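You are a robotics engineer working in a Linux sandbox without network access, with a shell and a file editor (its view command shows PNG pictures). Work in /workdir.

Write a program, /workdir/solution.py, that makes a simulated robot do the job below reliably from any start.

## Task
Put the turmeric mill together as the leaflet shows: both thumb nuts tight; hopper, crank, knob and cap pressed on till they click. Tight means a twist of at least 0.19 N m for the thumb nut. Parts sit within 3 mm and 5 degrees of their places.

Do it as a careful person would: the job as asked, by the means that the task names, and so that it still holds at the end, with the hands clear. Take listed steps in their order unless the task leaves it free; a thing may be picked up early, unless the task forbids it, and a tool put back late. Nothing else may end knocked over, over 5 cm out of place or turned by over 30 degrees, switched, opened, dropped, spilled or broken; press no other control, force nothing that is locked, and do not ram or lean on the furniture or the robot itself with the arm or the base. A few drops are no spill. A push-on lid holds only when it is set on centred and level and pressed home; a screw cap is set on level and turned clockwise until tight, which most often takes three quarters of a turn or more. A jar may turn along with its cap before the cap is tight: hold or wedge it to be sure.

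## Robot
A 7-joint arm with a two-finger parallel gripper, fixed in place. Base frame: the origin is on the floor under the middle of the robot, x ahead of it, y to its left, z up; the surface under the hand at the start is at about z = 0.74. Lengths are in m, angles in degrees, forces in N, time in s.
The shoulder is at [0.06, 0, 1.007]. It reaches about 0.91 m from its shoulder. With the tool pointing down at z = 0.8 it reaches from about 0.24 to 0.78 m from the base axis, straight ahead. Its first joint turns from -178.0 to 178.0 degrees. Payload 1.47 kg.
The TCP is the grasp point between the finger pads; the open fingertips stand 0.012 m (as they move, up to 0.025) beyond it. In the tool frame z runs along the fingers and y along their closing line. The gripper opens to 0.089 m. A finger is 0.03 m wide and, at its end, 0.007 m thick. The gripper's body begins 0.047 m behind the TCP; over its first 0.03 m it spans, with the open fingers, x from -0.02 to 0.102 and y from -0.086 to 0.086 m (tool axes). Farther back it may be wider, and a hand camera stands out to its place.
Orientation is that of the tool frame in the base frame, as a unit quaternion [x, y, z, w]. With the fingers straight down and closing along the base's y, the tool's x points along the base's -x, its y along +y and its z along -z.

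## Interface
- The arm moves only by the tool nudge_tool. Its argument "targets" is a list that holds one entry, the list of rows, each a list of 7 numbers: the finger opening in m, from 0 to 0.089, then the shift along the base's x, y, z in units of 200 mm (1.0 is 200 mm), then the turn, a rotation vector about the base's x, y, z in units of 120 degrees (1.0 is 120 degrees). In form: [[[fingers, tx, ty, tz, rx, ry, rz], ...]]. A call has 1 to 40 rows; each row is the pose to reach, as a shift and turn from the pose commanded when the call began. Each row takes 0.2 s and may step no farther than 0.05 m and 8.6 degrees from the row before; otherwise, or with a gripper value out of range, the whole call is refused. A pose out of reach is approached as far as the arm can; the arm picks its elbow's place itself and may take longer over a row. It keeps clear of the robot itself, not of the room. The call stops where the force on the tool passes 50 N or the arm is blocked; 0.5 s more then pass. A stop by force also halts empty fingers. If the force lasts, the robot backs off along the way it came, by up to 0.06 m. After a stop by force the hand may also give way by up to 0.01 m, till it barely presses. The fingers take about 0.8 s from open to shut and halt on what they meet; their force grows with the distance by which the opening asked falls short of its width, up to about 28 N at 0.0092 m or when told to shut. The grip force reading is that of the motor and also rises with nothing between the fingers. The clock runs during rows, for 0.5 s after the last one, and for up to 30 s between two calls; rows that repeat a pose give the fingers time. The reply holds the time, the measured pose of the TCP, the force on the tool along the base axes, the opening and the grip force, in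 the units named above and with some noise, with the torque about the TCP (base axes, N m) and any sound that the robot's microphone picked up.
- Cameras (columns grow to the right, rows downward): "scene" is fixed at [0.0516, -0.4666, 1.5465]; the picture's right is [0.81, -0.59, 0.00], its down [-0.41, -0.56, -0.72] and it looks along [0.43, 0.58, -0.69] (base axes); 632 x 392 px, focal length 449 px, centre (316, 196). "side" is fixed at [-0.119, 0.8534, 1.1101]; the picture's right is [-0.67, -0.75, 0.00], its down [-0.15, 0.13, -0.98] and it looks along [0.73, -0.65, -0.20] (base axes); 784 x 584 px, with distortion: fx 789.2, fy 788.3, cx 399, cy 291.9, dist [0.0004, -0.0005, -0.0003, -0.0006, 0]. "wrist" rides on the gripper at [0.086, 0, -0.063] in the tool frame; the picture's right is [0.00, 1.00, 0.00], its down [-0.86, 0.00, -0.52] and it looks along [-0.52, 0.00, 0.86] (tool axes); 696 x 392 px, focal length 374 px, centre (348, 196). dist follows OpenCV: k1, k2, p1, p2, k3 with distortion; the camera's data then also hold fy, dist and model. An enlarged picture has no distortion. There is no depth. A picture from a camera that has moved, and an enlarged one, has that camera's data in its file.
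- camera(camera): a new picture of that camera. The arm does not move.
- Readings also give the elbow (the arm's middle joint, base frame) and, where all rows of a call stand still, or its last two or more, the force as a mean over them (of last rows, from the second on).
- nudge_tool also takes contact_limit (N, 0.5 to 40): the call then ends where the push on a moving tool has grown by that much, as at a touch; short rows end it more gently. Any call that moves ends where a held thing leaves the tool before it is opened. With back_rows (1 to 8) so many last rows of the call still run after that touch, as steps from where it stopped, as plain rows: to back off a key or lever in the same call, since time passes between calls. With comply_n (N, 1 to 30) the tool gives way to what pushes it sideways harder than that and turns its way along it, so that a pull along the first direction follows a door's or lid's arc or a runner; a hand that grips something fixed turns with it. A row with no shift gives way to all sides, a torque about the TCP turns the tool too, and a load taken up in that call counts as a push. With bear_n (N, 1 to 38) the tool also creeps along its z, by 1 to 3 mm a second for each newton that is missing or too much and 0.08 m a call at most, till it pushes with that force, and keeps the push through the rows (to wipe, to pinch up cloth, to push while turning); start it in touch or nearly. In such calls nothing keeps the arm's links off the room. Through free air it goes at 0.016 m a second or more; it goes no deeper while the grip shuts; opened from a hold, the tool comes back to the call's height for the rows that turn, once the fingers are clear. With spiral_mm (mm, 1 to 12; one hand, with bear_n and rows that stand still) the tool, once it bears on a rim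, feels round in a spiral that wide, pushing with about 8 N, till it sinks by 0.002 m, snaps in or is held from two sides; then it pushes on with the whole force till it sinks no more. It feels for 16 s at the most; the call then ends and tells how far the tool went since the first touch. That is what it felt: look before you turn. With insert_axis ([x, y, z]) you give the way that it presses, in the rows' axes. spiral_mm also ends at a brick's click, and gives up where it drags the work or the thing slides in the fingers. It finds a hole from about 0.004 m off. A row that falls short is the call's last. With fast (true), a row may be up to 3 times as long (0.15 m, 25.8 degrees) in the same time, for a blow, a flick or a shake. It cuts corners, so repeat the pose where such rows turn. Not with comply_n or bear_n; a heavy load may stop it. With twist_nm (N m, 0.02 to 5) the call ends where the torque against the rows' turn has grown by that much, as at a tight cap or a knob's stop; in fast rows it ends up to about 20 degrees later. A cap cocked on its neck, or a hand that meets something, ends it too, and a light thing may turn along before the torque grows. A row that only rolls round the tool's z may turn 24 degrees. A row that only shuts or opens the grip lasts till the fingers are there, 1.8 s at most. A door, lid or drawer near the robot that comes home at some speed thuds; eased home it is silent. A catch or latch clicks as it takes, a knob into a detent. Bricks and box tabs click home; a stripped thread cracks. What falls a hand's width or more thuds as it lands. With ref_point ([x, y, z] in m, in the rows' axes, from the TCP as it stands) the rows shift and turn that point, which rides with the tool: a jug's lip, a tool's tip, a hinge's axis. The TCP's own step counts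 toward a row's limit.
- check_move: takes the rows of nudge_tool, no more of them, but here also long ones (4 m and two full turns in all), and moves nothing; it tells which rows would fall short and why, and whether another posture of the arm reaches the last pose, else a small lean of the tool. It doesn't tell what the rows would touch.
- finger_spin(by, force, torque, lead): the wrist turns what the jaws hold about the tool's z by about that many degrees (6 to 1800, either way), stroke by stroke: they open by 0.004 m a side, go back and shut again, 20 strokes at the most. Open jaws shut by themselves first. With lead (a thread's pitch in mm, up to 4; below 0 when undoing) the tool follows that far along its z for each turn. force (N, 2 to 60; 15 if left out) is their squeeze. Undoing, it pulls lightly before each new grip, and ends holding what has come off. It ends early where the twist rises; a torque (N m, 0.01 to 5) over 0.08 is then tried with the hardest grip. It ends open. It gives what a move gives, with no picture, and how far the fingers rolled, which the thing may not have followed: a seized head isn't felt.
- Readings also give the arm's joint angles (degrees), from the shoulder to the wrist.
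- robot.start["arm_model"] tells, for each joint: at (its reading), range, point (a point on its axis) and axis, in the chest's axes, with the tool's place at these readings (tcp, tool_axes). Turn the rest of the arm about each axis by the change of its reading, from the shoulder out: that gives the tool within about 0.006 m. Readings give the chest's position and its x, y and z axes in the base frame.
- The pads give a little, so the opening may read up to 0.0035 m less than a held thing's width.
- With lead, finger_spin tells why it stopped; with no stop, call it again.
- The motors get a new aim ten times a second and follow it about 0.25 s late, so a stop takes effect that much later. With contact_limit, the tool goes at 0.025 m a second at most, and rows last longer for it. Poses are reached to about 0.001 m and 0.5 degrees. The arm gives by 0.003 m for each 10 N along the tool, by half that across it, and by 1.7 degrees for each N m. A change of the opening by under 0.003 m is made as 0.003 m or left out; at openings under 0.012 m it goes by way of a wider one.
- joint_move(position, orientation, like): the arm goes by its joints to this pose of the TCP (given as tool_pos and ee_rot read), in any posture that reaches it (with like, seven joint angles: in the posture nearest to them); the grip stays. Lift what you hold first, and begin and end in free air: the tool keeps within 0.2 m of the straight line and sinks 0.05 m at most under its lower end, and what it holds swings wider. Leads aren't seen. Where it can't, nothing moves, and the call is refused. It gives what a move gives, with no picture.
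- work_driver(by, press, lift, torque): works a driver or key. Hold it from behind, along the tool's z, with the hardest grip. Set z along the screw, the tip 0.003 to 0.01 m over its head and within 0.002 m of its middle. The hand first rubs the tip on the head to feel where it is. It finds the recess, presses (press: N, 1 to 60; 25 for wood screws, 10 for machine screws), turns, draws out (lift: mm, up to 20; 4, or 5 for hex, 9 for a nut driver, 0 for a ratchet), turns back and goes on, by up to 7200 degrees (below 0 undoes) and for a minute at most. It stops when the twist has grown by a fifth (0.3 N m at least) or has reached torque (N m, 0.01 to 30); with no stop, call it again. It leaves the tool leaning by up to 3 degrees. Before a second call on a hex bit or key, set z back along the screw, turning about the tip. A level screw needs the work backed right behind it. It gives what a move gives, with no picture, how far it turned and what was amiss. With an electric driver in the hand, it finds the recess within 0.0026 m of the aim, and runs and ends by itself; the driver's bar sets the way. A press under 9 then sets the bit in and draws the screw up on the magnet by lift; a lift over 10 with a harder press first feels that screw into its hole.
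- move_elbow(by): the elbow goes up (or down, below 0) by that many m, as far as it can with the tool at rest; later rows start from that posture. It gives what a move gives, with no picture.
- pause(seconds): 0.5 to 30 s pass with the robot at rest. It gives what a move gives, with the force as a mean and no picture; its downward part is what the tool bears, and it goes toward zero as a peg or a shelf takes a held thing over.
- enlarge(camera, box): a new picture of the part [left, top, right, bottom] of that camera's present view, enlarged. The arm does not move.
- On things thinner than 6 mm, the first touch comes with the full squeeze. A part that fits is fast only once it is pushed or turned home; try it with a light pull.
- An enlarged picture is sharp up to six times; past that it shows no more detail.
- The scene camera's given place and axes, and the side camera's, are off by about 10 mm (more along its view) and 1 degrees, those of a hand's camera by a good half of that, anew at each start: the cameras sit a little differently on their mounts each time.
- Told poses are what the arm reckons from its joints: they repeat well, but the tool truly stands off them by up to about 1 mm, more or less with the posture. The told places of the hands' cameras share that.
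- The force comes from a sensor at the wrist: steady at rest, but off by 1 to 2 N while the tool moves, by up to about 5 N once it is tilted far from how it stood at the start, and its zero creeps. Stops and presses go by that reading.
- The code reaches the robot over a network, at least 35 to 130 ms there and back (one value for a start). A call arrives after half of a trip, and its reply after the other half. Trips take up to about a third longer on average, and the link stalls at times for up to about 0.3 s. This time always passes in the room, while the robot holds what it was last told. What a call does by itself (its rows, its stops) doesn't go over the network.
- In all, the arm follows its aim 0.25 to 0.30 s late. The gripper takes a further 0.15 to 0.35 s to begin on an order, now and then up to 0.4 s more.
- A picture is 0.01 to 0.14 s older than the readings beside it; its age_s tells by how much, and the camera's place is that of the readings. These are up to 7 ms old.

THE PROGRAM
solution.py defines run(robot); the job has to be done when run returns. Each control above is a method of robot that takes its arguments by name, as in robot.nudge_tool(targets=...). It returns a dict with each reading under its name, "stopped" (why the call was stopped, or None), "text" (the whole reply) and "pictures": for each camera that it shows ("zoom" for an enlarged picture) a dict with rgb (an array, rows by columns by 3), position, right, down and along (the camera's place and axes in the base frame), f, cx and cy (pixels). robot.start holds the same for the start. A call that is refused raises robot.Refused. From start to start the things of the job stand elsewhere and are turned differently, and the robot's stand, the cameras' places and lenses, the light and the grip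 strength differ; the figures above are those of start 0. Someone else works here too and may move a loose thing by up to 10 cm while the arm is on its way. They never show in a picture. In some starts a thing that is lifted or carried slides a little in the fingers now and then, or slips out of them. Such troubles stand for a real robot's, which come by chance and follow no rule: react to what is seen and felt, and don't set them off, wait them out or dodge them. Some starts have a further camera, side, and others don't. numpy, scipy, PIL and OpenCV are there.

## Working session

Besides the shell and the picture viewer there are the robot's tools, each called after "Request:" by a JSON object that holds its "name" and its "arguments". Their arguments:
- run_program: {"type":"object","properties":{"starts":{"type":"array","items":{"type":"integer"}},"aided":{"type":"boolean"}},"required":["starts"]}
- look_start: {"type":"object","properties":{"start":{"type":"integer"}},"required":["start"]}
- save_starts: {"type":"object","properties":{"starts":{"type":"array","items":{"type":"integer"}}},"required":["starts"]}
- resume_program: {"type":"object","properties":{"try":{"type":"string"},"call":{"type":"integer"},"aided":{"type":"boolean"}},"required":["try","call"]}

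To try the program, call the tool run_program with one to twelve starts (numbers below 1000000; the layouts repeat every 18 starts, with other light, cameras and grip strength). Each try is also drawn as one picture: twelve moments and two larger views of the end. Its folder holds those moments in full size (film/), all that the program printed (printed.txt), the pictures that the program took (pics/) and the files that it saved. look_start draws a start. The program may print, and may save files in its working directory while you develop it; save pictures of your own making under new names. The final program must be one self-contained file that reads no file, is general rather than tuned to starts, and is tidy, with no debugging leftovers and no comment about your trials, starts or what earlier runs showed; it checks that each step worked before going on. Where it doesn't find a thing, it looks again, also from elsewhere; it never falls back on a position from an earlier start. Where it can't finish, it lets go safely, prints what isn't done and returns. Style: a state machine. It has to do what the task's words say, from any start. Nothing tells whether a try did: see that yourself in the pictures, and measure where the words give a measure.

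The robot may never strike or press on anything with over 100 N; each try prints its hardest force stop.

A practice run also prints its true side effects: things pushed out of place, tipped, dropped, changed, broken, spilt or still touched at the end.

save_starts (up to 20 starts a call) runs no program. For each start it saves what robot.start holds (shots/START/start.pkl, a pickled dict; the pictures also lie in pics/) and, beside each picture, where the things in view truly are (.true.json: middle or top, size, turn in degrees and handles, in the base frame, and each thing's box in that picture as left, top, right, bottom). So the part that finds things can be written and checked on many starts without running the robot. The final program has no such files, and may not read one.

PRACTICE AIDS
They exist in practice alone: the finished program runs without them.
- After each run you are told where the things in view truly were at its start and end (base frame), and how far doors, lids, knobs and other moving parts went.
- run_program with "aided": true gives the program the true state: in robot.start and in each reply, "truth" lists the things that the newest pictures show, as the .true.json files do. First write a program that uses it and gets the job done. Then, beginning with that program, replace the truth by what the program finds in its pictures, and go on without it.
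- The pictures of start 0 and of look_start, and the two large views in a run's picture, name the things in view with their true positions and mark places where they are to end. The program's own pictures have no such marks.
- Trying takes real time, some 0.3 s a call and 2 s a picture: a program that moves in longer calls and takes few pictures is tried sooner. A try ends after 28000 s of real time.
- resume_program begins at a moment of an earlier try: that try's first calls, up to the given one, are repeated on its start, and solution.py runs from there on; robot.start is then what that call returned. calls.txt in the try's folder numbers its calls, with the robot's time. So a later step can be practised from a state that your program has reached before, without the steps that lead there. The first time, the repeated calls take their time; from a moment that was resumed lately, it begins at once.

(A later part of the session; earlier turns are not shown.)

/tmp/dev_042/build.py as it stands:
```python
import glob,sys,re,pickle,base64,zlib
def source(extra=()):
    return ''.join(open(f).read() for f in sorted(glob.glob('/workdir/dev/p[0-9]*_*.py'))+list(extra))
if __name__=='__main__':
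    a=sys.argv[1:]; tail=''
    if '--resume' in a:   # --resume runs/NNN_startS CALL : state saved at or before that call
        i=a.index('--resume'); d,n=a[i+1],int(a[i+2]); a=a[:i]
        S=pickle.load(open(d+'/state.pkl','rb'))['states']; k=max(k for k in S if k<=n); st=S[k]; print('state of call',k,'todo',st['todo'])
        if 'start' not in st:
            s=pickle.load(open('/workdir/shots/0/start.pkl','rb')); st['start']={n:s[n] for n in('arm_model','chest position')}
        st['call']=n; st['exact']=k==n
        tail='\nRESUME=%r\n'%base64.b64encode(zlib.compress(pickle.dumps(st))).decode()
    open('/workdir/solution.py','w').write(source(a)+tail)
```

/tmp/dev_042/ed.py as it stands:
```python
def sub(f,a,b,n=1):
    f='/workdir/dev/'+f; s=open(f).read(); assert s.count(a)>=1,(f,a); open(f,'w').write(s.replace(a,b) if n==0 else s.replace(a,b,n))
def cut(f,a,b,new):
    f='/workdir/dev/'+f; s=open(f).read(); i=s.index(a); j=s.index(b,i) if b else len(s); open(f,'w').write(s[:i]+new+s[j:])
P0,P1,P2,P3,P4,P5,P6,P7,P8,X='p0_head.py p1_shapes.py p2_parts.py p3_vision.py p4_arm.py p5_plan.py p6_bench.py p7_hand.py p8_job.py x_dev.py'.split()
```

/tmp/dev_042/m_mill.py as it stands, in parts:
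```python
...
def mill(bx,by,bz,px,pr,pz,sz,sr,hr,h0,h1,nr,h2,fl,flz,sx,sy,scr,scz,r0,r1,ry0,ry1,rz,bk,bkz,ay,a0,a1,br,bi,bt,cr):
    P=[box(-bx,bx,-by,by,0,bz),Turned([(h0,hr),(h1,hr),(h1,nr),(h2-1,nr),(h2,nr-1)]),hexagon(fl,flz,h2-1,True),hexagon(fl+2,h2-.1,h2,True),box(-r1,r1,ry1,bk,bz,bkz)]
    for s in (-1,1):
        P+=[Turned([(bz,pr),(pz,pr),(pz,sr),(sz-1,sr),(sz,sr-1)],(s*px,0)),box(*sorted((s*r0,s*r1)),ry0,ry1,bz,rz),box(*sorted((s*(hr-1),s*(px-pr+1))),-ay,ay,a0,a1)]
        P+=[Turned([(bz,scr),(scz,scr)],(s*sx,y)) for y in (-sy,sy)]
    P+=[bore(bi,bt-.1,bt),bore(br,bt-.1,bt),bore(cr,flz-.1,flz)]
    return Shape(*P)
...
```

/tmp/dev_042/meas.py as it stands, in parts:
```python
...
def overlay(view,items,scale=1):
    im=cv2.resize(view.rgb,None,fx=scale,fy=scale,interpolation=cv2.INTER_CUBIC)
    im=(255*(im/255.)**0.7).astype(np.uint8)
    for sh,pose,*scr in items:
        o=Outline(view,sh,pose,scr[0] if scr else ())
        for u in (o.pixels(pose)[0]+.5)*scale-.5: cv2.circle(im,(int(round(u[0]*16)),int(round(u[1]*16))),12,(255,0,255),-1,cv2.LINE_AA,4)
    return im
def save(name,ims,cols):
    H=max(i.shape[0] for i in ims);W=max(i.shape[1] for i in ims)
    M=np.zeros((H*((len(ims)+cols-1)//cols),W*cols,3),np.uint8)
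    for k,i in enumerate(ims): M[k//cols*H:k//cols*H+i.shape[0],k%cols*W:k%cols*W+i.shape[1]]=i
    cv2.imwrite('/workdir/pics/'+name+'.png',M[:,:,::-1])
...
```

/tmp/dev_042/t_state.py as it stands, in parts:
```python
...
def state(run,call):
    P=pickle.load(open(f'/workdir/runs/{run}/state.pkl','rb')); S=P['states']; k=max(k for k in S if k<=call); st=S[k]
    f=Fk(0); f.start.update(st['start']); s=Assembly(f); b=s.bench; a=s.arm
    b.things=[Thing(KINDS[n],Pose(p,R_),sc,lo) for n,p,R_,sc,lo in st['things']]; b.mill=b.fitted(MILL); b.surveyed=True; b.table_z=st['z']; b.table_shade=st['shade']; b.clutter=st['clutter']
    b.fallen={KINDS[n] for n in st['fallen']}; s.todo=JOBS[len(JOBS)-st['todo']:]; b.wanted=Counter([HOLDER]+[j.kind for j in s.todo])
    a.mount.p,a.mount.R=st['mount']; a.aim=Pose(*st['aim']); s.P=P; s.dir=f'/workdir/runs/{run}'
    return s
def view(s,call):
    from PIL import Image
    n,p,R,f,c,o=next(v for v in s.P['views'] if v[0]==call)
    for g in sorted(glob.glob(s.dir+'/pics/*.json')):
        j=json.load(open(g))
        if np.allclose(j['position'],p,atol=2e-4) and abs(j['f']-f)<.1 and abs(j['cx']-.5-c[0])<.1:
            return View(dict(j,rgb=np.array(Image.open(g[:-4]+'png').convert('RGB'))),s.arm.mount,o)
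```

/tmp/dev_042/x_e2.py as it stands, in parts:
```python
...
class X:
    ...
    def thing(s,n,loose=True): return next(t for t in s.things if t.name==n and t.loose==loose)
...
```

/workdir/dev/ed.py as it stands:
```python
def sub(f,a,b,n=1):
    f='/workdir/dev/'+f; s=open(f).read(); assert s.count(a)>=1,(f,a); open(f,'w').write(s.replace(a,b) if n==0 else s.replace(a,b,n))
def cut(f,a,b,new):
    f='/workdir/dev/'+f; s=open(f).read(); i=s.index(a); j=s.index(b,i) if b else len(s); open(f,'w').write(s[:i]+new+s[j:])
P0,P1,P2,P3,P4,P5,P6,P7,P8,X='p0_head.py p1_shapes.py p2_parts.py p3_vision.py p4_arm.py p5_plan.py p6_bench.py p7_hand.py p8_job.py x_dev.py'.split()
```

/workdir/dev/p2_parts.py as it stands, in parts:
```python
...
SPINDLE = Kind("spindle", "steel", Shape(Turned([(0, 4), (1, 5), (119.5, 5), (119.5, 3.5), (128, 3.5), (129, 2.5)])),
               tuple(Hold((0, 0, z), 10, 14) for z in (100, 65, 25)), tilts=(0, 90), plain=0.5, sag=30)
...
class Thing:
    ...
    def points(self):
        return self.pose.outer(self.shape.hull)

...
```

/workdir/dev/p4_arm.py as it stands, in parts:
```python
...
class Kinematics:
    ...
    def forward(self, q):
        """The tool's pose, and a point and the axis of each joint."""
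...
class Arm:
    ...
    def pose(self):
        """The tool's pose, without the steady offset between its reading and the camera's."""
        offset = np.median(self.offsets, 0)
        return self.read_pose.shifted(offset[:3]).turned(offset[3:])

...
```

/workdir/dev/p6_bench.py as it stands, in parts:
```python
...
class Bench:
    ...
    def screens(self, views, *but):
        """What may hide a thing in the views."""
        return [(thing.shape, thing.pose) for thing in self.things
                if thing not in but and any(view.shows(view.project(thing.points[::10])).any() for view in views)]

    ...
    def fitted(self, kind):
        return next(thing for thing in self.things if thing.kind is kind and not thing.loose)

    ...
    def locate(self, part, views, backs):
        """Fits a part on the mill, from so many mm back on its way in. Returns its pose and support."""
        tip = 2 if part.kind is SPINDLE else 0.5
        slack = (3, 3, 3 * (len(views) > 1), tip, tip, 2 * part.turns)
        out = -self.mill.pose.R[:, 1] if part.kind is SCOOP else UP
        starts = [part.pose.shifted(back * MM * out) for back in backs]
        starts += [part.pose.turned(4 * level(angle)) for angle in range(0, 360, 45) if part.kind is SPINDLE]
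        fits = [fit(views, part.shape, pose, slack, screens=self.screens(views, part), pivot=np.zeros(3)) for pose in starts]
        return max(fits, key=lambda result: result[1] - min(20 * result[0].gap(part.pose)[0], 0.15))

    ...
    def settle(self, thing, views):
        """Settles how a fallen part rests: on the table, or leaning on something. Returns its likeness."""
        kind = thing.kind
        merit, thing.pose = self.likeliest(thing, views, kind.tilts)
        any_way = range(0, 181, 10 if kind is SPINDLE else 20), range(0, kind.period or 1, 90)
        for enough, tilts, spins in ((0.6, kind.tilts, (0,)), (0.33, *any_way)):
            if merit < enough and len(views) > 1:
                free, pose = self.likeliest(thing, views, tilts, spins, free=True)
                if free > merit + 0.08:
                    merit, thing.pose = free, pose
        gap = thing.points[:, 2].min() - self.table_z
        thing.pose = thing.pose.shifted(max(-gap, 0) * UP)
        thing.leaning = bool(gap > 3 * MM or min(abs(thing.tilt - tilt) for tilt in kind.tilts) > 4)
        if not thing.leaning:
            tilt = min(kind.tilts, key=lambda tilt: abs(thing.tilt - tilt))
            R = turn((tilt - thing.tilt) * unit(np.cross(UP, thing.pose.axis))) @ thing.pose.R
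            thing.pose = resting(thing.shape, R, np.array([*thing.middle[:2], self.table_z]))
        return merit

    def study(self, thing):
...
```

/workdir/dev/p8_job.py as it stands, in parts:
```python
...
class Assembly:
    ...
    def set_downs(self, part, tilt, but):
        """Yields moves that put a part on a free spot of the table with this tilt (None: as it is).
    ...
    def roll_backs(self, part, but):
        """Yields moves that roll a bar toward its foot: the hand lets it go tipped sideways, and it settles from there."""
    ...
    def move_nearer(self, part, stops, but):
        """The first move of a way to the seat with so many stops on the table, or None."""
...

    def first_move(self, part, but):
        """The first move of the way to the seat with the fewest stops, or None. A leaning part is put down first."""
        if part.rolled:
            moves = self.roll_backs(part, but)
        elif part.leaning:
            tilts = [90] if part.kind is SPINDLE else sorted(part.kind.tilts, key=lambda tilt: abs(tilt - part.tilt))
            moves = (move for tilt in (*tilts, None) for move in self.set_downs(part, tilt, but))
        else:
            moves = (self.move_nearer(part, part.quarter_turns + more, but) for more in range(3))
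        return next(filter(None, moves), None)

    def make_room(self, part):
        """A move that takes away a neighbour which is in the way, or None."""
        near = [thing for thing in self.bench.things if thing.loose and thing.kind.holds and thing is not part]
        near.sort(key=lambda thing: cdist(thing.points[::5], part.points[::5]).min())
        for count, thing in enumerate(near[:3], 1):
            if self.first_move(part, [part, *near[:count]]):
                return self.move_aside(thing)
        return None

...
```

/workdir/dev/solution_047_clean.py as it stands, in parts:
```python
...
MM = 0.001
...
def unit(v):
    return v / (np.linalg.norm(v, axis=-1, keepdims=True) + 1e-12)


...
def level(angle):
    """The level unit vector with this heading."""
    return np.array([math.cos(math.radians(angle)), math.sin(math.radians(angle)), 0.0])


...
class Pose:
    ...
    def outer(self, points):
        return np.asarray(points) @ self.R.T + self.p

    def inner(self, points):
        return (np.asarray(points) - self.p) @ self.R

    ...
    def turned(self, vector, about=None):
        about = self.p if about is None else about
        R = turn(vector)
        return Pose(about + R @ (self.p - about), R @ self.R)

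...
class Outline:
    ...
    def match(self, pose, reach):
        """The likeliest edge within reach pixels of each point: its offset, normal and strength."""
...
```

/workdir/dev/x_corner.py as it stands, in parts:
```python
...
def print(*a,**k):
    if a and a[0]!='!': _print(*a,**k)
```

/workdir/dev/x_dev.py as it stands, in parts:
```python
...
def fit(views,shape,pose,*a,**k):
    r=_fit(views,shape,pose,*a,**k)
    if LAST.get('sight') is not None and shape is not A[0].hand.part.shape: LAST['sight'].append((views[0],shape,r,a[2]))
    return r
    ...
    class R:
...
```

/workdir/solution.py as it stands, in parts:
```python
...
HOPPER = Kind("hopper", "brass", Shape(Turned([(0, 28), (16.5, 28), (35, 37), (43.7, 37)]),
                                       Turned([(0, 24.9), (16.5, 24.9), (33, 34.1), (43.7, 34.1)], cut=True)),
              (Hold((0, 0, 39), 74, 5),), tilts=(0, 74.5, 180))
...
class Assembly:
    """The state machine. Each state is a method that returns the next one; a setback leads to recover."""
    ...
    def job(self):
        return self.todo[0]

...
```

View /tmp/m.jpg

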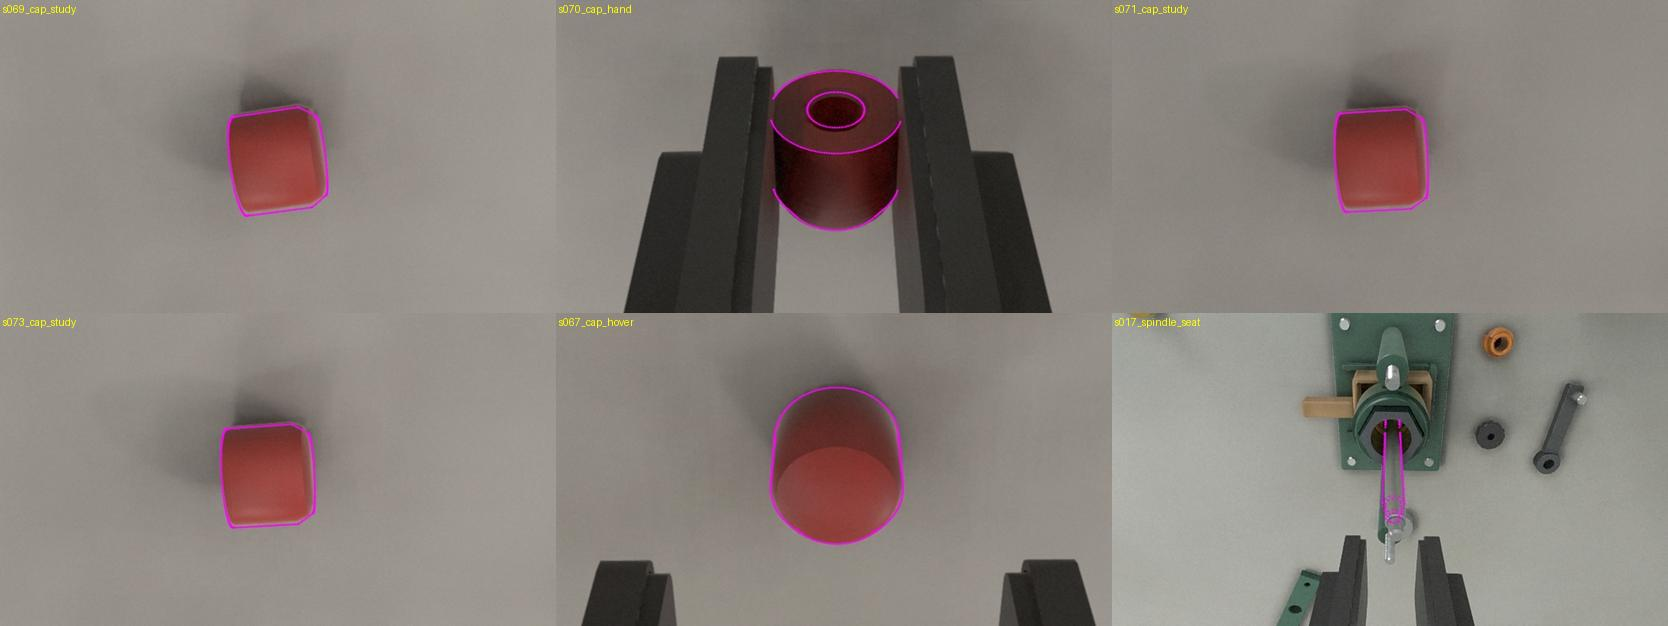

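```bash
cd /workdir && cat > /tmp/e.py <<'E'
exec(open('/workdir/dev/ed.py').read())
sub(P6,'''        thing.leaning = bool(gap > 3 * MM or min(abs(thing.tilt - tilt) for tilt in kind.tilts) > 4)
        if not thing.leaning:
            tilt = min(kind.tilts, key=lambda tilt: abs(thing.tilt - tilt))
''','''        tilt = min(kind.tilts, key=lambda tilt: abs(thing.tilt - tilt))
        alone = cdist(thing.points[::4], self.points(thing)).min() > 6 * MM
        thing.leaning = bool(gap > 3 * MM or abs(thing.tilt - tilt) > (10 if alone else 4))
        if not thing.leaning:
''')
cut(P8,"    def first_move(self","    def make_room",'''    def first_move(self, part, but):
        """The first move of the way to the seat with the fewest stops, or None.

        A leaning part is put down first: about as it lies or, where that has not helped, as upright as can be.
        """
        if part.rolled:
            moves = self.roll_backs(part, but)
        elif part.leaning:
            wanted = part.tilt if self.approaches < 8 else 0
            tilts = [90] if part.kind is SPINDLE else sorted(part.kind.tilts, key=lambda tilt: abs(tilt - wanted))
            moves = (move for tilt in (*tilts, None) for move in self.set_downs(part, tilt, but))
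        else:
            moves = (self.move_nearer(part, part.quarter_turns + more, but) for more in range(3))
        return next(filter(None, moves), None)

''')
E
python3 /tmp/e.py; cat > /tmp/t.py <<'E'
exec(open('/workdir/dev/t_state.py').read())
np.set_printoptions(suppress=True,precision=2)
s=state('071_start95',129); P=s.P; v=view(s,max(n for n,*_ in P['views'] if n<=129)); b=s.bench
part=b.fitted(SPINDLE); R=[]
for t in (3,4,5,6):
  for a in range(0,360,30):
    p,sup=fit([v],part.shape,part.pose.turned(t*level(a)),(3,3,0,2,2,0),screens=b.screens([v],part),pivot=np.zeros(3)); R.append((sup,t,a,p))
R.sort(key=lambda r:-r[0])
for sup,t,a,p in R[:5]: print(round(sup,2),t,a,b.mill.pose.inner(p.p)/MM,b.mill.pose.inner(p.outer([0,0,.129]))/MM)
ims=[overlay(v,[(part.shape,r[3],b.screens([v],part))],3)[300:1000,800:1300] for r in R[:2]]+[overlay(v,[],3)[300:1000,800:1300]]
save('t',ims,3)
E
python3 /tmp/t.py
```

```text
0.73 5 30 [-0.36 -0.14 56.  ] [ 10.33   2.84 184.52]
0.7 4 30 [-0.04 -0.16 56.  ] [  8.42   2.77 184.69]
0.66 3 30 [ 0.11 -0.15 56.  ] [  5.68   2.63 184.85]
0.51 5 180 [ 0.66  0.49 56.  ] [ -9.34   0.78 184.61]
0.51 3 180 [ 0.21  0.53 56.  ] [ -6.34   1.02 184.83]
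```

View /workdir/pics/t.png

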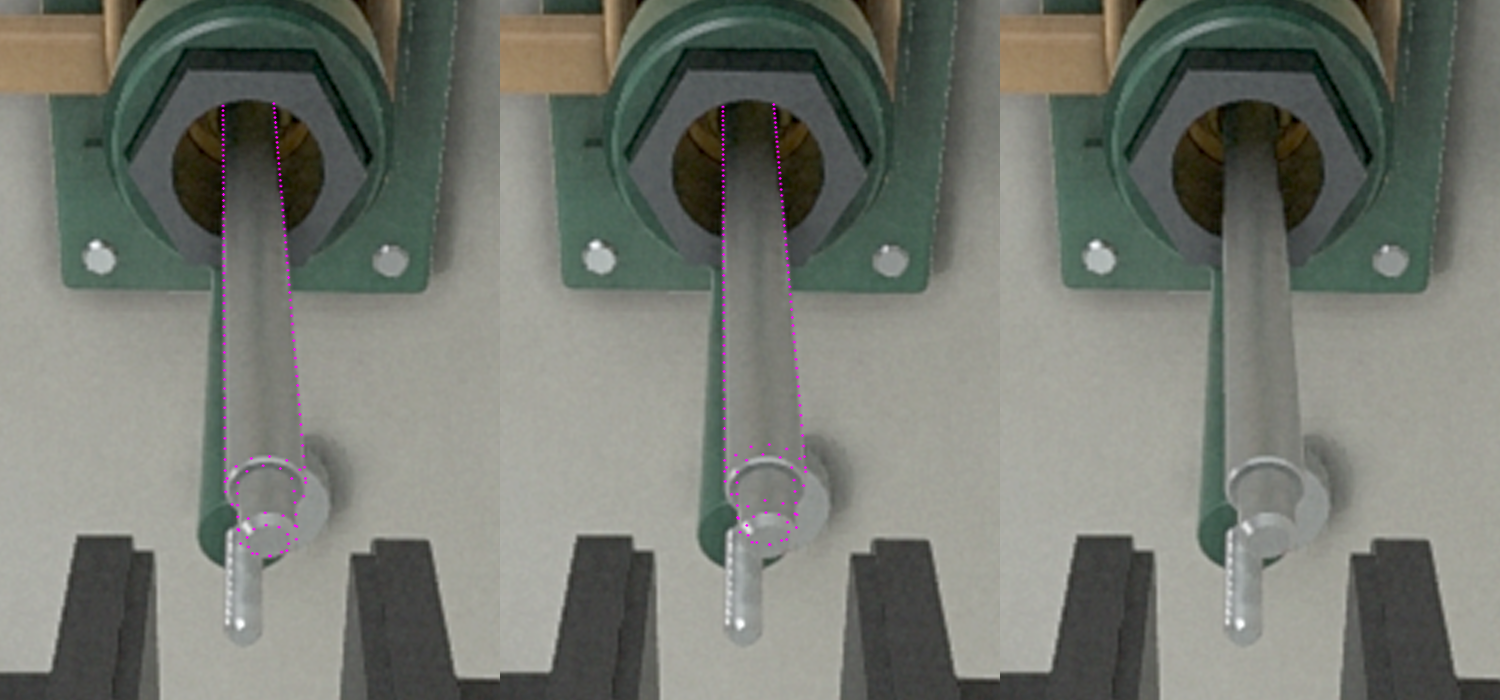

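```bash
cd /workdir && cat > /tmp/e.py <<'E'
exec(open('/workdir/dev/ed.py').read())
sub(P6,"part.pose.turned(4 * level(angle)) for angle in range(0, 360, 45)","part.pose.turned(4.7 * level(angle)) for angle in range(0, 360, 15)")
E
python3 /tmp/e.py; cat dev/x_stop.py; python3 dev/build.py dev/x_dev.py --resume runs/071_start95 129; cat >> solution.py <<'E'
_tick=Assembly.tick_off
def tick_off(s):
    r=_tick(s); return None if s.job.kind is HOPPER else r
Assembly.tick_off=tick_off
E
```

```text
_tick=Assembly.tick_off
def tick_off(s):
    _tick(s); return None
Assembly.tick_off=tick_off
state of call 129 todo 12
```

Request:
{"name": "resume_program", "arguments": {"try": "071_start95", "call": 129}}

```text
start 95: the program ran to its end; ended at 307 s after 65 calls; force stops 0; side effects: none; picture: runs/072_start95/film.png
truly, at the start (base frame, m): catch scoop middle [0.556, 0.185, 0.757], turned 114.0 degrees; six-sided ring burr middle [0.435, 0.008, 0.757], turned 66.0 degrees; mill spindle middle [0.554, 0.32, 0.808], turned -78.0 degrees; brass spacer middle [0.694, 0.202, 0.746], turned -8.0 degrees; cone burr middle [0.705, 0.285, 0.753], turned 64.0 degrees; feed auger middle [0.702, 0.072, 0.75], turned 151.0 degrees; bearing bridge middle [0.498, -0.248, 0.745], turned 65.0 degrees; flanged bush middle [0.506, 0.061, 0.749], turned 40.0 degrees; fineness ring middle [0.625, -0.113, 0.745], turned -65.0 degrees; brass hopper middle [0.767, -0.393, 0.762], turned -8.0 degrees; thumb nut middle [0.697, 0.15, 0.747], turned 142.0 degrees; thumb nut middle [0.709, -0.006, 0.747], turned -170.0 degrees; mill crank middle [0.773, -0.003, 0.752], turned 84.0 degrees; crank knob middle [0.642, -0.347, 0.753], turned -106.0 degrees;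 red spindle cap middle [0.691, -0.257, 0.747], turned 122.0 degrees
truly, at the end (base frame, m): catch scoop middle [0.598, 0.025, 0.767], turned -90.0 degrees; six-sided ring burr middle [0.618, 0.025, 0.819], turned 149.0 degrees; mill spindle middle [0.618, 0.025, 0.86], turned -18.0 degrees; brass spacer middle [0.618, 0.025, 0.814], turned 22.0 degrees; cone burr middle [0.618, 0.025, 0.833], turned 98.0 degrees; feed auger middle [0.618, 0.025, 0.857], turned -110.0 degrees; bearing bridge middle [0.498, -0.248, 0.745], turned 65.0 degrees; flanged bush middle [0.429, 0.098, 0.749], turned 25.0 degrees; fineness ring middle [0.625, -0.113, 0.745], turned -65.0 degrees; brass hopper middle [0.767, -0.393, 0.762], turned -8.0 degrees; thumb nut middle [0.697, 0.15, 0.747], turned 142.0 degrees; thumb nut middle [0.709, -0.006, 0.747], turned -170.0 degrees; mill crank middle [0.773, -0.003, 0.752], turned 84.0 degrees; crank knob middle [0.642, -0.347, 0.753], turned -106.0 degrees; red spindle cap middle [0.691, -0.257, 0.747], turned 122.0 degrees; spindle holder middle [0.553, 0.321, 0.755], turned -78.0 degrees
```

```bash
cd /workdir && cp dev/solution_047_clean.py solution.py; cut -c1-150 runs/072_start95/log.txt | head -32; echo; sed -n '/== pick knob/,$p' runs/071_start104/log.txt | cut -c1-220 | head -60
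```

```text
== pick spacer #130 t 203.0 [0.693, 0.202, 0.741] tilt 0 lean 0 cost 0.94 seat
  found [-0.03  0.24  0.03] [0. 0. 0.] 0.88 s001
   #138 nudge_ 5 t 216.3 [-176.3   76.9    2.4] F [-0.2 -0.1  0. ] w 31.6  
  lower_in spacer #140 t 219.3
  route 1 25 z 83 cpu 0.1
  inhand [-0.15 -0.18 -0.  ] [-0.  -0.1 -0. ] 0.84  [  0.5  23.9 213.2] s002
  sight [  9.94   2.82 184.91] [0.73, 0.78] s003
   #146 nudge_ 6 t 232.0 [  0.1  -0.4 119.9] F [-0.2 -0.1 -0.6] w 16.1  
  measure spacer 1 [-0.21 -0.01  0.  ] [0.1 0.2 0. ] 0.91 s004
== pick cone burr #152 t 238.3 [0.704, 0.284, 0.741] tilt 0 lean 0 cost 0.84 seat
  found [-0.1  -0.02 -0.1 ] [0. 0. 0.] 0.86 s005
   #159 nudge_ 5 t 248.4 [-260.    88.    17.7] F [-0.4  0.4 -0.2] w 31.9  
  lower_in cone burr #161 t 251.6
  route 1 25 z 98 cpu 0.11
  inhand [-0.65 -0.13  0.  ] [-0. -0. -0.] 0.88  [  0.8  23.4 213.2] s006
  sight [  0.08   0.52 185.  ] [0.74, 0.85] s007
   #167 nudge_ 6 t 265.2 [  0.1   0.3 104.9] F [-0.5 -0.1 -0.6] w 16.1  
  measure cone burr 1 [-0.16  0.28  0.  ] [-0.3 -0.  -0. ] 0.88 s008
== pick auger #173 t 271.3 [0.701, 0.072, 0.741] tilt 0 lean 0 cost 0.71 seat
  found [ 0.14 -0.11  0.05] [0. 0. 0.] 0.68 s009
   #180 nudge_ 5 t 284.4 [-47.9  84.9   4.4] F [-0.7 -0.1 -0.3] w 36.9  
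  lower_in auger #182 t 287.4
  route 6 29 z 84 cpu 0.19
  inhand [-0.1  -0.24 -0.  ] [ 0.  0. -0.] 0.71  [  0.5  -0.3 207.3] s010
  sight [  0.09   0.69 184.97] [0.73, 0.81] s011
   #188 nudge_ 6 t 300.2 [  0.1   0.3 119.3] F [-0.3 -0.2 -0.4] w 20.5  
  measure auger 1 [-0.14 -0.22  0.  ] [-0.  0.  0.] 0.69 s012
END t 306.6 cpu 13.34 todo 9

== pick knob #419 t 943.9 [0.664, -0.019, 0.753] tilt 90 lean -35 cost 4.25 [ 0.65 -0.06  0.74]
  found [ 0.09 -0.09 -0.08] [-0.  -0.  -0.2] 0.9 s067
   #426 nudge_ 5 t 958.0 [161.2  47.   13.7] F [-0.5  0.5 -0.4] w 41.6  
  set_down knob #428 t 961.0
  route 4 25 z 74 cpu 0.19
  inhand [-0.1  -0.03 -0.12] [0.  0.4 0. ] 0.91  [187.8  28.   14.7] s068
   #431 nudge_ 2 t 968.9 [187.6  28.4   0.9] F [1.8 1.  0.5] w 26.0 stopped in row 5: the force on the tool changed by as much a 
  ELBOW [ 72.8  44.  -84.7 136.6 -40.9 -17.3  85.8] -> [ 56.1  27.7 -45.4 131.2  64.6 -22.7 -19. ] nominal [  -2.36    8.07    0.    128.05 -108.18   23.65  126.41] 2.5 (np.float64(0.00022360679775002262), np.float64(0.1
  again: real [ 56.1  27.7 -45.4 131.2  64.6 -22.7 -19. ] nominal [  -2.36    8.07    0.    128.05 -108.18   23.65  126.41] end [ 0.74 16.35  0.   87.7  15.45 76.32 86.7 ] gap 32.05 -2.47 z 0.92
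  ELBOW [ 68.5  30.4 -59.3 127.4  81.4 -14.8 -34. ] -> [ 52.6  22.8 -40.6 124.9  84.5 -24.3 -43.3] nominal [  -2.78    4.46    0.    128.34 -101.06   22.5   118.35] 1.2 (np.float64(0.000447213595500008), np.float64(0.0))
   #438 joint_ t 980.4 [ 37.6  67.9 157.7] F [ 0.8 -0.4  1.1] w 35.1 the force on the tool passed its limit at 68 N (the readings {'heard': 'pop, pop'}
!! recover the arm was stopped on its way (the force on the tool passed its limit at 68 N (the readings are from after the stop); the commanded pose is now the measured one) #438 980.4 [ 37.6  67.9 157.7]
  follow crank True [ -1.23  -0.66 164.  ] -0.3 s069
== pick knob #443 t 986.0 [0.647, -0.062, 0.74] tilt 0 lean 0 cost 0.44 seat
  found [0.1  0.   0.06] [0. 0. 0.] 0.88 s070
   #450 nudge_ 5 t 995.6 [186.6  28.4  18. ] F [-0.4  0.3  0.4] w 41.6  
  lower_in knob #452 t 998.7
  route 3 29 z 153 cpu 0.14
  inhand [-0.2  -0.07 -0.  ] [ 0.   0.1 -0. ] 0.95  [ 65.2  -1.4 210.1] s071
  sight [ 66.71  -1.74 187.99] [0.73, 0.81] s072
   #458 nudge_ 6 t 1008.5 [ 66.3  -1.  175.1] F [-0.3  0.4  3.4] w 25.6  
  measure knob 1 [ 3.49 -0.32  0.  ] [ 0.2 -0.   0. ] 0.66 s073
  measure knob 2 [ 1.15 -0.27  3.24] [ 0.1  0.2 -0. ] 0.87 s074
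  press knob #467 t 1019.6
   #471 nudge_ 3 t 1026.0 [ 66.1  -1.1 213. ] F [-0.3  0.4  1.6] w 0.0  
   #472 nudge_ t 1027.6 [ 66.8  -2.4 209.5] F [-0.2 -0.7  4.8] w 0.0  
   #473 nudge_ t 1028.8 [ 67.9  -3.  207.9] F [ 0.1 -1.3  7.3] w 0.0  
   #474 nudge_ t 1030.0 [ 68.1  -3.8 207.4] F [ 0.3 -2.1  9.7] w 0.0  
   #475 nudge_ t 1031.2 [ 68.8  -4.3 206.1] F [ 0.2 -2.3 12.7] w 0.0  
   #476 nudge_ t 1032.4 [ 70.3  -4.1 204.8] F [ 0.2 -3.9 14.8] w 0.0  {'heard': 'snap'}
  measure knob 1 [-0.39 -0.87  0.  ] [-0.1 -0.2 -0. ] 0.74 s075
  inspect knob #481 t 1037.2
  follow knob True [ 64.45  -1.84 172.  ] 150.0 s076
  turn_crank  #484 t 1039.3
   #489 nudge_ 5 t 1047.8 [ 64.1  -2.1 190.3] F [-0.2  0.5  0.3] w 42.4  
   #491 nudge_ 8 t 1051.4 [ 64.6  -0.  171.8] F [-0.6  0.4  0.5] w 25.6  
  inspect  #493 t 1054.0
  follow knob True [ 67.69  -0.9  172.  ] 89.7 s077
  measure scoop 1 [-0.29 -0.31  0.  ] [-0.   0.1 -0.1] 0.76 s078
END t 1064.4 cpu 86.83 todo 0
```

```bash
cd /workdir && cat > /tmp/t.py <<'E'
import re,glob,numpy as np
for d in sorted(glob.glob('/workdir/runs/071_*')):
    cur=''
    for l in open(d+'/log.txt'):
        m=re.match(r'== pick (.*) #(\d+).*tilt (\d+) lean (\S+) cost \S+ (.*)',l)
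        if m: cur=f'{m[1][:6]} #{m[2]} T{m[3]} L{m[4]} {"seat" if "seat" in m[5] else "down"}'
        if 'ELBOW' in l:
            A=[np.array(x.split(),float).round().astype(int).tolist() for x in re.findall(r'\[(.*?)\]',l)[:3]]
            print(d[-3:],cur,'| real',A[0][1:6],'->',A[1][1:6],'nom',A[2][1:6] if len(A)>2 else None)
E
python3 /tmp/t.py
```

```text
100  | real [-52, -47, 124, -35, 95] -> [-31, -23, 127, -12, 82] nom None
100 knob #433 T90 L-35 down | real [56, 64, 66, 3, 101] -> [41, 16, 64, 33, 109] nom [40, 0, 64, 41, 112]
102 knob #431 T90 L-35 down | real [44, 31, 66, 31, 94] -> [42, 17, 65, 39, 97] nom [41, 0, 64, 48, 102]
103  | real [-40, -28, 122, -17, 94] -> [-34, -12, 122, -6, 91] nom [-33, 0, 123, 0, 91]
103 bridge #214 T0 L0 seat | real [30, 32, 76, -16, 78] -> [28, 15, 76, -7, 77] nom [27, 0, 76, 0, 77]
103 bush #236 T0 L10 seat | real [29, 27, 76, -3, 76] -> [29, 27, 76, -3, 76] nom [27, 0, 77, 10, 77]
103 finene #332 T0 L20 seat | real [34, 45, 77, -4, 76] -> [28, 10, 76, 15, 77] nom [28, 0, 76, 20, 78]
103 crank #354 T0 L0 seat | real [32, 39, 76, -20, 79] -> [30, 29, 76, -15, 78] nom [27, 0, 77, 0, 76]
103 knob #430 T90 L-35 down | real [45, -33, 90, -34, 67] -> [44, -27, 90, -38, 69] nom [41, 0, 88, -54, 78]
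103 knob #473 T90 L-35 down | real [48, 36, 87, 28, 69] -> [44, 14, 85, 44, 76] nom [43, 0, 85, 52, 81]
104 crank #346 T0 L0 seat | real [22, -32, 88, 12, 74] -> [22, -32, 88, 12, 74] nom [19, 0, 88, 0, 73]
104 knob #419 T90 L-35 down | real [44, -85, 137, -41, -17] -> [28, -45, 131, 65, -23] nom [8, 0, 128, -108, 24]
104 knob #419 T90 L-35 down | real [30, -59, 127, 81, -15] -> [23, -41, 125, 84, -24] nom [4, 0, 128, -101, 22]
105 finene #317 T0 L0 seat | real [35, 22, 66, -12, 81] -> [35, 22, 66, -12, 81] nom [34, 0, 66, 0, 80]
105 cap #373 T0 L0 seat | real [35, 22, 64, -13, 83] -> [35, 22, 64, -13, 83] nom [34, 0, 64, 0, 82]
105 knob #411 T90 L-35 down | real [26, 44, 98, 41, 66] -> [23, 32, 97, 47, 69] nom [21, 0, 96, 57, 77]
105 knob #430 T0 L0 seat | real [32, 24, 68, -12, 82] -> [32, 24, 68, -12, 82] nom [30, 0, 69, 0, 82]
t94 bridge #226 T0 L0 seat | real [32, -70, 133, -77, -9] -> [19, -46, 132, -93, 6] nom [13, 0, 132, -97, 18]
t94 knob #426 T90 L-35 down | real [69, -88, 148, -42, -41] -> [26, -35, 148, 39, -38] nom [7, 0, 139, -129, 27]
t95  | real [-46, -43, 120, -30, 97] -> [-32, -24, 121, -12, 88] nom [-28, 0, 122, 0, 86]
t95 hopper #298 T0 L0 seat | real [27, 45, 118, 13, 25] -> [24, 38, 117, 21, 26] nom [20, 0, 115, 45, 33]
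t95 crank #472 T0 L0 seat | real [20, -38, 92, 12, 73] -> [20, -38, 92, 12, 73] nom [16, 0, 92, 0, 72]
t95 knob #547 T90 L-35 down | real [41, 38, 79, 28, 82] -> [40, 33, 78, 32, 84] nom [36, 0, 76, 49, 92]
t96 bridge #273 T0 L0 seat | real [29, 25, 76, -12, 77] -> [29, 25, 76, -12, 77] nom [27, 0, 76, 0, 76]
t96 bush #296 T0 L0 seat | real [29, 25, 76, -12, 77] -> [29, 25, 76, -12, 77] nom [27, 0, 76, 0, 77]
t96 thumb  #369 T4 L40 down | real [42, 65, 133, 26, -14] -> [34, 22, 122, -77, -23] nom [20, 0, 123, 104, 22]
t96 finene #455 T0 L10 seat | real [32, 38, 76, -9, 77] -> [30, 30, 76, -5, 76] nom [27, 0, 76, 10, 77]
t96 crank #500 T0 L0 seat | real [31, 32, 76, -16, 78] -> [28, 18, 76, -9, 77] nom [27, 0, 76, 0, 77]
t96 cap #561 T0 L0 seat | real [30, 31, 74, -15, 80] -> [28, 14, 74, -7, 79] nom [27, 0, 74, 0, 79]
t96 knob #609 T90 L-35 down | real [34, -41, 112, -50, 43] -> [32, -35, 111, -54, 46] nom [28, 0, 110, -70, 59]
t97 cap #673 T0 L0 seat | real [25, 35, 126, -3, 6] -> [23, 27, 126, 17, 7] nom [21, 0, 122, 49, 13]
t99 hopper #181 T0 L10 seat | real [21, 36, 97, -2, 65] -> [18, 13, 96, 7, 65] nom [18, 0, 96, 11, 66]
t99 bridge #216 T0 L0 seat | real [21, 40, 90, -14, 73] -> [19, 24, 91, -8, 72] nom [17, 0, 90, 0, 72]
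t99 knob #418 T90 L-35 down | real [46, -30, 87, -34, 71] -> [44, -20, 86, -40, 74] nom [43, 0, 85, -52, 81]
```

```bash
cd /workdir && cat > /tmp/t.py <<'E'
exec(open('/workdir/dev/t_state.py').read())
np.set_printoptions(suppress=True,precision=0,linewidth=200)
R=[]
for d in sorted(glob.glob('/workdir/runs/071_*')):
    s=state(d.split('/')[-1],10**6); K=s.arm.kinematics
    for call,q0,like,got,dt,bend,room,control in s.P['stages']:
        M=np.array([K.forward(q)[0].p for q in np.radians(np.linspace(q0,like,25))])
        sink=min(M[0,2],M[-1,2])-M[:,2].min()
        u=unit(M[-1]-M[0]); D=M-M[0]; t=np.clip(D@u,0,np.linalg.norm(M[-1]-M[0])); dev=np.linalg.norm(D-t[:,None]*u,axis=1).max()
        R.append((d[-3:],call,q0,like,got,dt,dev,sink,np.abs(like-q0),np.linalg.norm(np.diff(M,axis=0),axis=1).sum()))
X=np.array([[r[8][:4].max(),r[8][4:].max(),r[9]*100,max(r[8].max(),r[9]*200),1] for r in R]); y=np.array([r[5] for r in R])
c=least_squares(lambda c:X@c-y,np.zeros(5),loss='soft_l1',f_scale=.2).x; print(len(R),c*100,np.std(X@c-y))
res=y-X@c
for i in np.argsort(-res)[:8]: r=R[i]; print(r[0],r[1],r[2],r[3],'err',np.abs(r[4]-r[3]).max().round(),'dt %.1f res %.1f dev %.0f sink %.0f'%(r[5],res[i],r[6]*1e3,r[7]*1e3))
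print('sinks');
for i in np.argsort([-r[7] for r in R])[:8]: r=R[i]; print(r[0],r[1],r[2],r[3],'err',np.abs(r[4]-r[3]).max().round(),'dt %.1f res %.1f dev %.0f sink %.0f'%(r[5],res[i],r[6]*1e3,r[7]*1e3))
print('low j6');
for i in np.argsort([min(r[2][5],r[3][5]) for r in R])[:12]: r=R[i]; print(r[0],r[1],r[2],r[3],'err',np.abs(r[4]-r[3]).max().round(),'dt %.1f res %.1f dev %.0f sink %.0f'%(r[5],res[i],r[6]*1e3,r[7]*1e3))
print('end err');
for i in np.argsort([-np.abs(r[4]-r[3]).max() for r in R])[:8]: r=R[i]; print(r[0],r[1],r[2],r[3],'got',r[4])
E
python3 /tmp/t.py
```

```text
851 [ 0.  1. -0.  1. 87.] 0.4420159921568271
t97 20 [  8. -17.   1. 124.  -4.  54.  10.] [ 12.  19.   0.  86.  -0.  75. -78.] err 2.0 dt 7.0 res 4.2 dev 12 sink 0
t99 20 [  8. -18.   1. 124.  -3.  54.  10.] [ 12.  18.   0.  87.   0.  75. -78.] err 2.0 dt 6.4 res 3.6 dev 11 sink 0
t96 20 [  8. -17.   1. 124.  -3.  54.  10.] [  7.  26.   0.  75.  -0.  79. -83.] err 2.0 dt 6.4 res 3.5 dev 19 sink 0
104 20 [  8. -17.   1. 124.  -4.  54.  10.] [ 17.  23.   0.  80.   0.  77. -73.] err 2.0 dt 5.8 res 3.1 dev 17 sink 0
103 21 [  8. -17.   0. 124.  -3.  54.  10.] [  7.  26.   0.  75.  -0.  79. -83.] err 1.0 dt 6.0 res 3.1 dev 19 sink 0
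100 21 [  8. -17.   0. 124.  -4.  54.  10.] [  2.  16.   0.  90.   0.  74. -88.] err 2.0 dt 6.0 res 3.1 dev 10 sink 0
105 20 [  8. -17.   0. 124.  -4.  54.  10.] [ 21.  37.   0.  58.   0.  85. -69.] err 1.0 dt 5.7 res 3.0 dev 35 sink 0
t95 21 [  8. -17.   0. 124.  -3.  54.  10.] [  7.  16.   0.  90.  -0.  74. -83.] err 2.0 dt 5.8 res 3.0 dev 10 sink 0
sinks
t96 367 [-28.  63.   1.  50.  49.  50. -84.] [ -2.  65.   0.  46. -49.  52.  83.] err 5.0 dt 4.2 res -0.1 dev 53 sink 47
100 452 [ -51.   41.   16.   64.   33.  109. -124.] [  3.  15.   0.  89. -15.  77. -83.] err 1.0 dt 1.9 res -0.2 dev 39 sink 29
t95 564 [ -72.   40.   33.   78.   32.   84. -112.] [  8.  17.   0.  86. -15.  79. -79.] err 0.0 dt 2.4 res -0.2 dev 54 sink 29
102 449 [ -37.   42.   17.   65.   39.   97. -115.] [ 19.  21.   0.  79. -14.  85. -69.] err 1.0 dt 2.1 res -0.1 dev 42 sink 29
105 428 [ -58.   23.   32.   97.   47.   69. -109.] [ 21.  40.   0.  52. -14.  94. -70.] err 1.0 dt 2.6 res -0.0 dev 36 sink 27
t96 372 [ -2.  67.  -2.  46. -48.  51.  84.] [-16.  72.   0.  39.  19.  31. -29.] err 2.0 dt 3.1 res -0.0 dev 26 sink 25
t95 302 [-86.  24.  38. 117.  21.  26. -70.] [-45.  28.   0.  95.  -0.  56.   0.] err 1.0 dt 2.2 res -0.2 dev 17 sink 14
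t96 363 [-16.  75.   2.  41.  -4.  24.   2.] [-27.  66.   0.  49.  51.  49. -87.] err 1.0 dt 2.6 res -0.0 dev 25 sink 12
low j6
t94 447 [ 64.   6. -49. 138.  82. -32. -48.] [-5. 15.  0. 88. 15. 79. 82.] err 1.0 dt 3.5 res -0.2 dev 110 sink 0
104 438 [ 53.  23. -41. 125.  84. -24. -43.] [ 1. 16.  0. 88. 15. 76. 87.] err 83.0 dt 2.1 res -1.5 dev 121 sink 4
t96 386 [-67.  34.  22. 122. -77. -23.  31.] [-27.  27.   0.  97.   0.  56. -45.] err 0.0 dt 2.8 res 0.2 dev 110 sink 10
t94 230 [ 11.  19. -46. 132. -93.   6. 122.] [-33.  21.   0. 113.   0.  46.  27.] err 2.0 dt 2.7 res -0.2 dev 59 sink 2
t97 677 [-48.  23.  27. 126.  17.   7. -42.] [-21.  31.   0.  97.  -0.  52.  -6.] err 0.0 dt 1.8 res -0.1 dev 18 sink 10
104 39 [ 12. -20.   0. 151. -63.   9.  71.] [ 33.  11.   0. 129.   0.  40. -29.] err 0.0 dt 2.8 res -0.1 dev 31 sink 0
104 35 [ 9. 19. -1. 86.  0. 75. 98.] [ 12. -20.   0. 151. -63.  10.  71.] err 1.0 dt 2.5 res 0.1 dev 46 sink 0
102 39 [ 12. -21.   2. 152. -62.  10.  71.] [33. 55.  0. 50. -5. 66. 28.] err 1.0 dt 3.2 res 0.2 dev 119 sink 0
102 35 [12. 17. -3. 88.  1. 74. 99.] [ 14. -21.   0. 152. -63.  11.  72.] err 2.0 dt 2.7 res 0.3 dev 46 sink 0
t96 233 [-60.  20.  29. 122.  27.  15. -59.] [-30.  31.   0.  97.   0.  52.  -0.] err 0.0 dt 2.1 res -0.1 dev 19 sink 1
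105 39 [ 19.  -9.   1. 139. -66.  16.  80.] [32. 53.  0. 45.  0. 82. 25.] err 1.0 dt 3.1 res 0.2 dev 112 sink 0
105 35 [ 14.  30.  -1.  70.   0.  80. 103.] [ 20.  -9.   0. 139. -66.  16.  80.] err 1.0 dt 2.8 res 0.3 dev 42 sink 0
end err
104 438 [ 53.  23. -41. 125.  84. -24. -43.] [ 1. 16.  0. 88. 15. 76. 87.] got [ 24.  17. -20. 116.  60.  24.   4.]
t97 397 [-22. -12.   1. 131.  -0.  42.   1.] [-34.   4.   0. 109.  21.  70. -99.] got [ -23.    4.  -12.  108.   22.   70. -100.]
t94 413 [ 15.  24.   2.  73. -15.  88. -72.] [ -5.   1.   0. 117.   5.  53. 152.] got [  6.   2. -11. 117.   6.  53. 152.]
101 39 [ 10. -14.   0. 138. -11.  27.  18.] [ 37.  -1.   0. 144.  -0.  37.  -4.] got [ 27.  -2.  10. 144.   0.  37.  -4.]
t94 339 [ 16.  24.   1.  78. -15.  83. -71.] [ -5.  -3.   0. 125.   0.  58.  84.] got [  5.  -3. -10. 125.  -0.  58.  85.]
t97 171 [ -1.  15.   1.  93.  16.  73. -95.] [ 37.   5.   0. 105.  -0.  70.   7.] got [ 27.   5.  10. 105.  -1.  70.   7.]
t95 24 [  8.  16.  -2.  90.   0.  74. -84.] [-16.  -4.   0. 125.  42.  52. -90.] got [ -7.  -4.  -9. 125.  41.  51. -90.]
t98 217 [ 10.  19.  -0.  86.   0.  76. -81.] [-44.   5.   0. 141.   0.  33.  89.] got [-35.   5.  -8. 142.   1.  34.  89.]
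```

```bash
cd /workdir && for x in "94 226" "97 673" "96 369"; do set -- $x; echo "--- $1"; grep -B7 -A4 "#$2 t" runs/071_start$1/log.txt | cut -c1-150; done; sed -n '/== pick knob/,$p' runs/071_start94/log.txt | cut -c1-200 | head -22
```

```text
--- 94
== pick bridge #212 t 335.7 [0.852, -0.293, 0.74] tilt 0 lean 40 cost 4.76 [ 0.5  -0.29  0.74]
  found [-1.09  0.42 -0.02] [0.  0.  0.1] 0.88 s033
   #219 nudge_ 5 t 345.7 [373.8 236.8  12.6] F [ 0.3 -0.3  0.3] w 41.8  
  set_down bridge #221 t 348.9
  route 1 19 z 71 cpu 0.06
  inhand [-0.   -0.24 -0.  ] [ 0.  0. -0.] 0.88  [ 363.8 -115.1   15.3] s034
   #224 nudge_ 2 t 355.2 [ 363.7 -115.3   -0.1] F [0.2 0.3 0.2] w 26.0 stopped in row 5: the force on the tool changed by as much a 
== pick bridge #226 t 357.9 [0.504, -0.289, 0.74] tilt 0 lean 0 cost 0.58 seat
  ELBOW [ 31.1  31.9 -69.7 133.4 -76.9  -8.6 113.9] -> [ 10.8  18.7 -46.1 131.6 -92.7   5.8 121.5] nominal [-32.43  13.12   0.   132.31 -97.08  17.5  
  found [-0.01  0.03 -0.02] [ 0.  0. -0.] 0.75 s035
   #235 nudge_ 5 t 369.1 [ 363.3 -115.5    2.7] F [-0.1  0.   0. ] w 41.2  
  lower_in bridge #237 t 372.1
--- 97
  stock + cap(0.88,-0.13)0.67 - cap(0.89,-0.13)0.56 s091
  found [ 1.3  -0.56 -0.01] [0. 0. 0.] 0.9 s092
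   #666 nudge_ 5 t 1537.4 [205.4 274.2  11.6] F [ 0.6  0.8 -0.7] w 34.0  
  set_down cap #668 t 1540.5
  route 1 17 z 74 cpu 0.04
  inhand [ 0.07 -0.25  0.04] [-0.  -0.1 -0. ] 0.9  [286.9  -8.4  15.5] s093
   #671 nudge_ 2 t 1546.5 [287.5  -7.8  -0.3] F [0.8 0.8 0.1] w 17.6 stopped in row 5: the force on the tool changed by as much a 
== pick cap #673 t 1549.2 [0.611, -0.212, 0.741] tilt 0 lean 0 cost 0.44 seat
  ELBOW [-58.3  24.9  35.2 126.1  -3.2   6.3 -25.9] -> [-48.1  22.6  27.1 125.5  17.    6.9 -41.7] nominal [-19.76  20.59   0.   122.42  48.78  12.76 
  found [0.07 0.03 0.1 ] [0. 0. 0.] 0.9 s094
   #682 nudge_ 5 t 1559.6 [287.6  -7.2   3.7] F [ 0.4  1.3 -0.6] w 33.6  
  lower_in cap #684 t 1562.7
--- 96
   #348 finger t 641.5 [-49.1   0.5 147.9] F [-0.6 -0.3 -0.3] w 37.8  {'fingers rolled': 1150.0}
   #349 finger t 704.8 [-49.1   0.5 146.5] F [-0.8 -0.3 -0.3] w 37.1  {'fingers rolled': 900.0}
   #350 finger t 729.6 [-49.5   0.5 145.8] F [-0.4 -0.4 -0.3] w 37.1 the twist at the wrist rose to the torque asked for {'fingers rolled': 122.0}
  measure thumb nut 1 [0.61 0.43 0.  ] [-0.1  0.1  0. ] 0.89 s054
== pick thumb nut #356 t 736.0 [0.894, -0.224, 0.74] tilt 0 lean 40 cost 4.4 [ 0.59 -0.27  0.74]
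  found [ 0.11 -0.08  0.03] [0. 0. 0.] 0.68 s055
  study thumb nut #369 [0.893, -0.223, 0.748] tilt 0 -> 4 LEANING 0.34 s056
== pick thumb nut #369 t 754.9 [0.893, -0.223, 0.741] tilt 4 lean 40 cost 5.0 [ 0.59 -0.27  0.74]
   #375 nudge_ 5 t 768.7 [249.4 231.2  17.2] F [-0.5 -0.5 -0.3] w 41.6  
   #377 nudge_ 10 t 773.0 [248.8 225.   42. ] F [-0.3 -0.5 -0.8] w 25.0  
  set_down thumb nut #377 t 773.0
  route 1 19 z 76 cpu 0.06
== pick knob #411 t 929.3 [0.546, -0.042, 0.753] tilt 90 lean -10 cost 3.52 [ 0.57 -0.07  0.75]
  found [-0.03  0.17  0.08] [-0.  -0.  -0.7] 0.81 s065
   #418 nudge_ 5 t 955.0 [108.1 -44.7   7.8] F [ 0.2 -0.1 -0.1] w 41.5  
  set_down knob #420 t 958.1
  route 9 41 z 72 cpu 0.55
  inhand [ 0.37 -0.21 -0.07] [-0. -0. -0.] 0.82  [142.  -45.3  28.4] s066
   #424 nudge_ 2 t 970.0 [141.5 -45.   13.1] F [ 0.  -0.2  0.2] w 26.0 stopped in row 5: the force on the tool changed by as much a 
== pick knob #426 t 972.9 [0.574, -0.066, 0.753] tilt 90 lean -35 cost 4.11 [ 0.58 -0.08  0.74]
  stock + knob(0.59,-0.08,T90)0.77 - knob(0.58,-0.08,T90)0.10 s067
  found [-0.13  0.31 -0.19] [-0.   0.  -0.1] 0.93 s068
   #434 nudge_ 5 t 989.1 [153.4 -32.   13.9] F [-0.1 -0.4 -0.4] w 42.5  
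  set_down knob #436 t 992.1
  route 1 21 z 74 cpu 0.08
  inhand [ 0.31 -0.27 -0.22] [-0.  0. -0.] 0.83  [158.  -35.7  15.6] s069
   #439 nudge_ 2 t 998.8 [158.5 -35.2   1.8] F [ 0.6 -0.4  0.7] w 26.0 stopped in row 5: the force on the tool changed by as much a 
  ELBOW [ 73.5  69.1 -87.9 147.7 -42.1 -40.7 102.4] -> [ 43.7  25.9 -34.7 148.5  38.8 -38.4   6.4] nominal [  -4.21    6.67    0.    139.1  -129.07   27.36  147.96] 2.3 (np.float64(0.00036055512754644
  again: real [ 43.7  25.9 -34.7 148.5  38.8 -38.4   6.4] nominal [  -4.21    6.67    0.    139.1  -129.07   27.36  147.96] end [-5.04 14.68  0.   88.38 15.24 78.73 81.57] gap 31.31 -18.67 z 0.86
  again: real [ 55.9  14.9 -44.3 146.3  56.1 -32.2 -15.4] nominal [  -6.08   -2.22    0.    139.71 -116.66   21.85  132.73] end [-5.04 14.68  0.   88.38 15.24 78.73 81.57] gap 33.94 -14.9 z 0.92
!! recover no clear way for the arm #445 1008.1 [158.4 -36.3 195.2]
  follow crank True [  0.88   0.07 164.  ] -0.2 s070
== pick knob #449 t 1014.0 [0.583, -0.083, 0.74] tilt 0 lean 0 cost 0.52 seat
  found [ 0.14 -0.04  0.06] [0. 0. 0.] 0.91 s071
```

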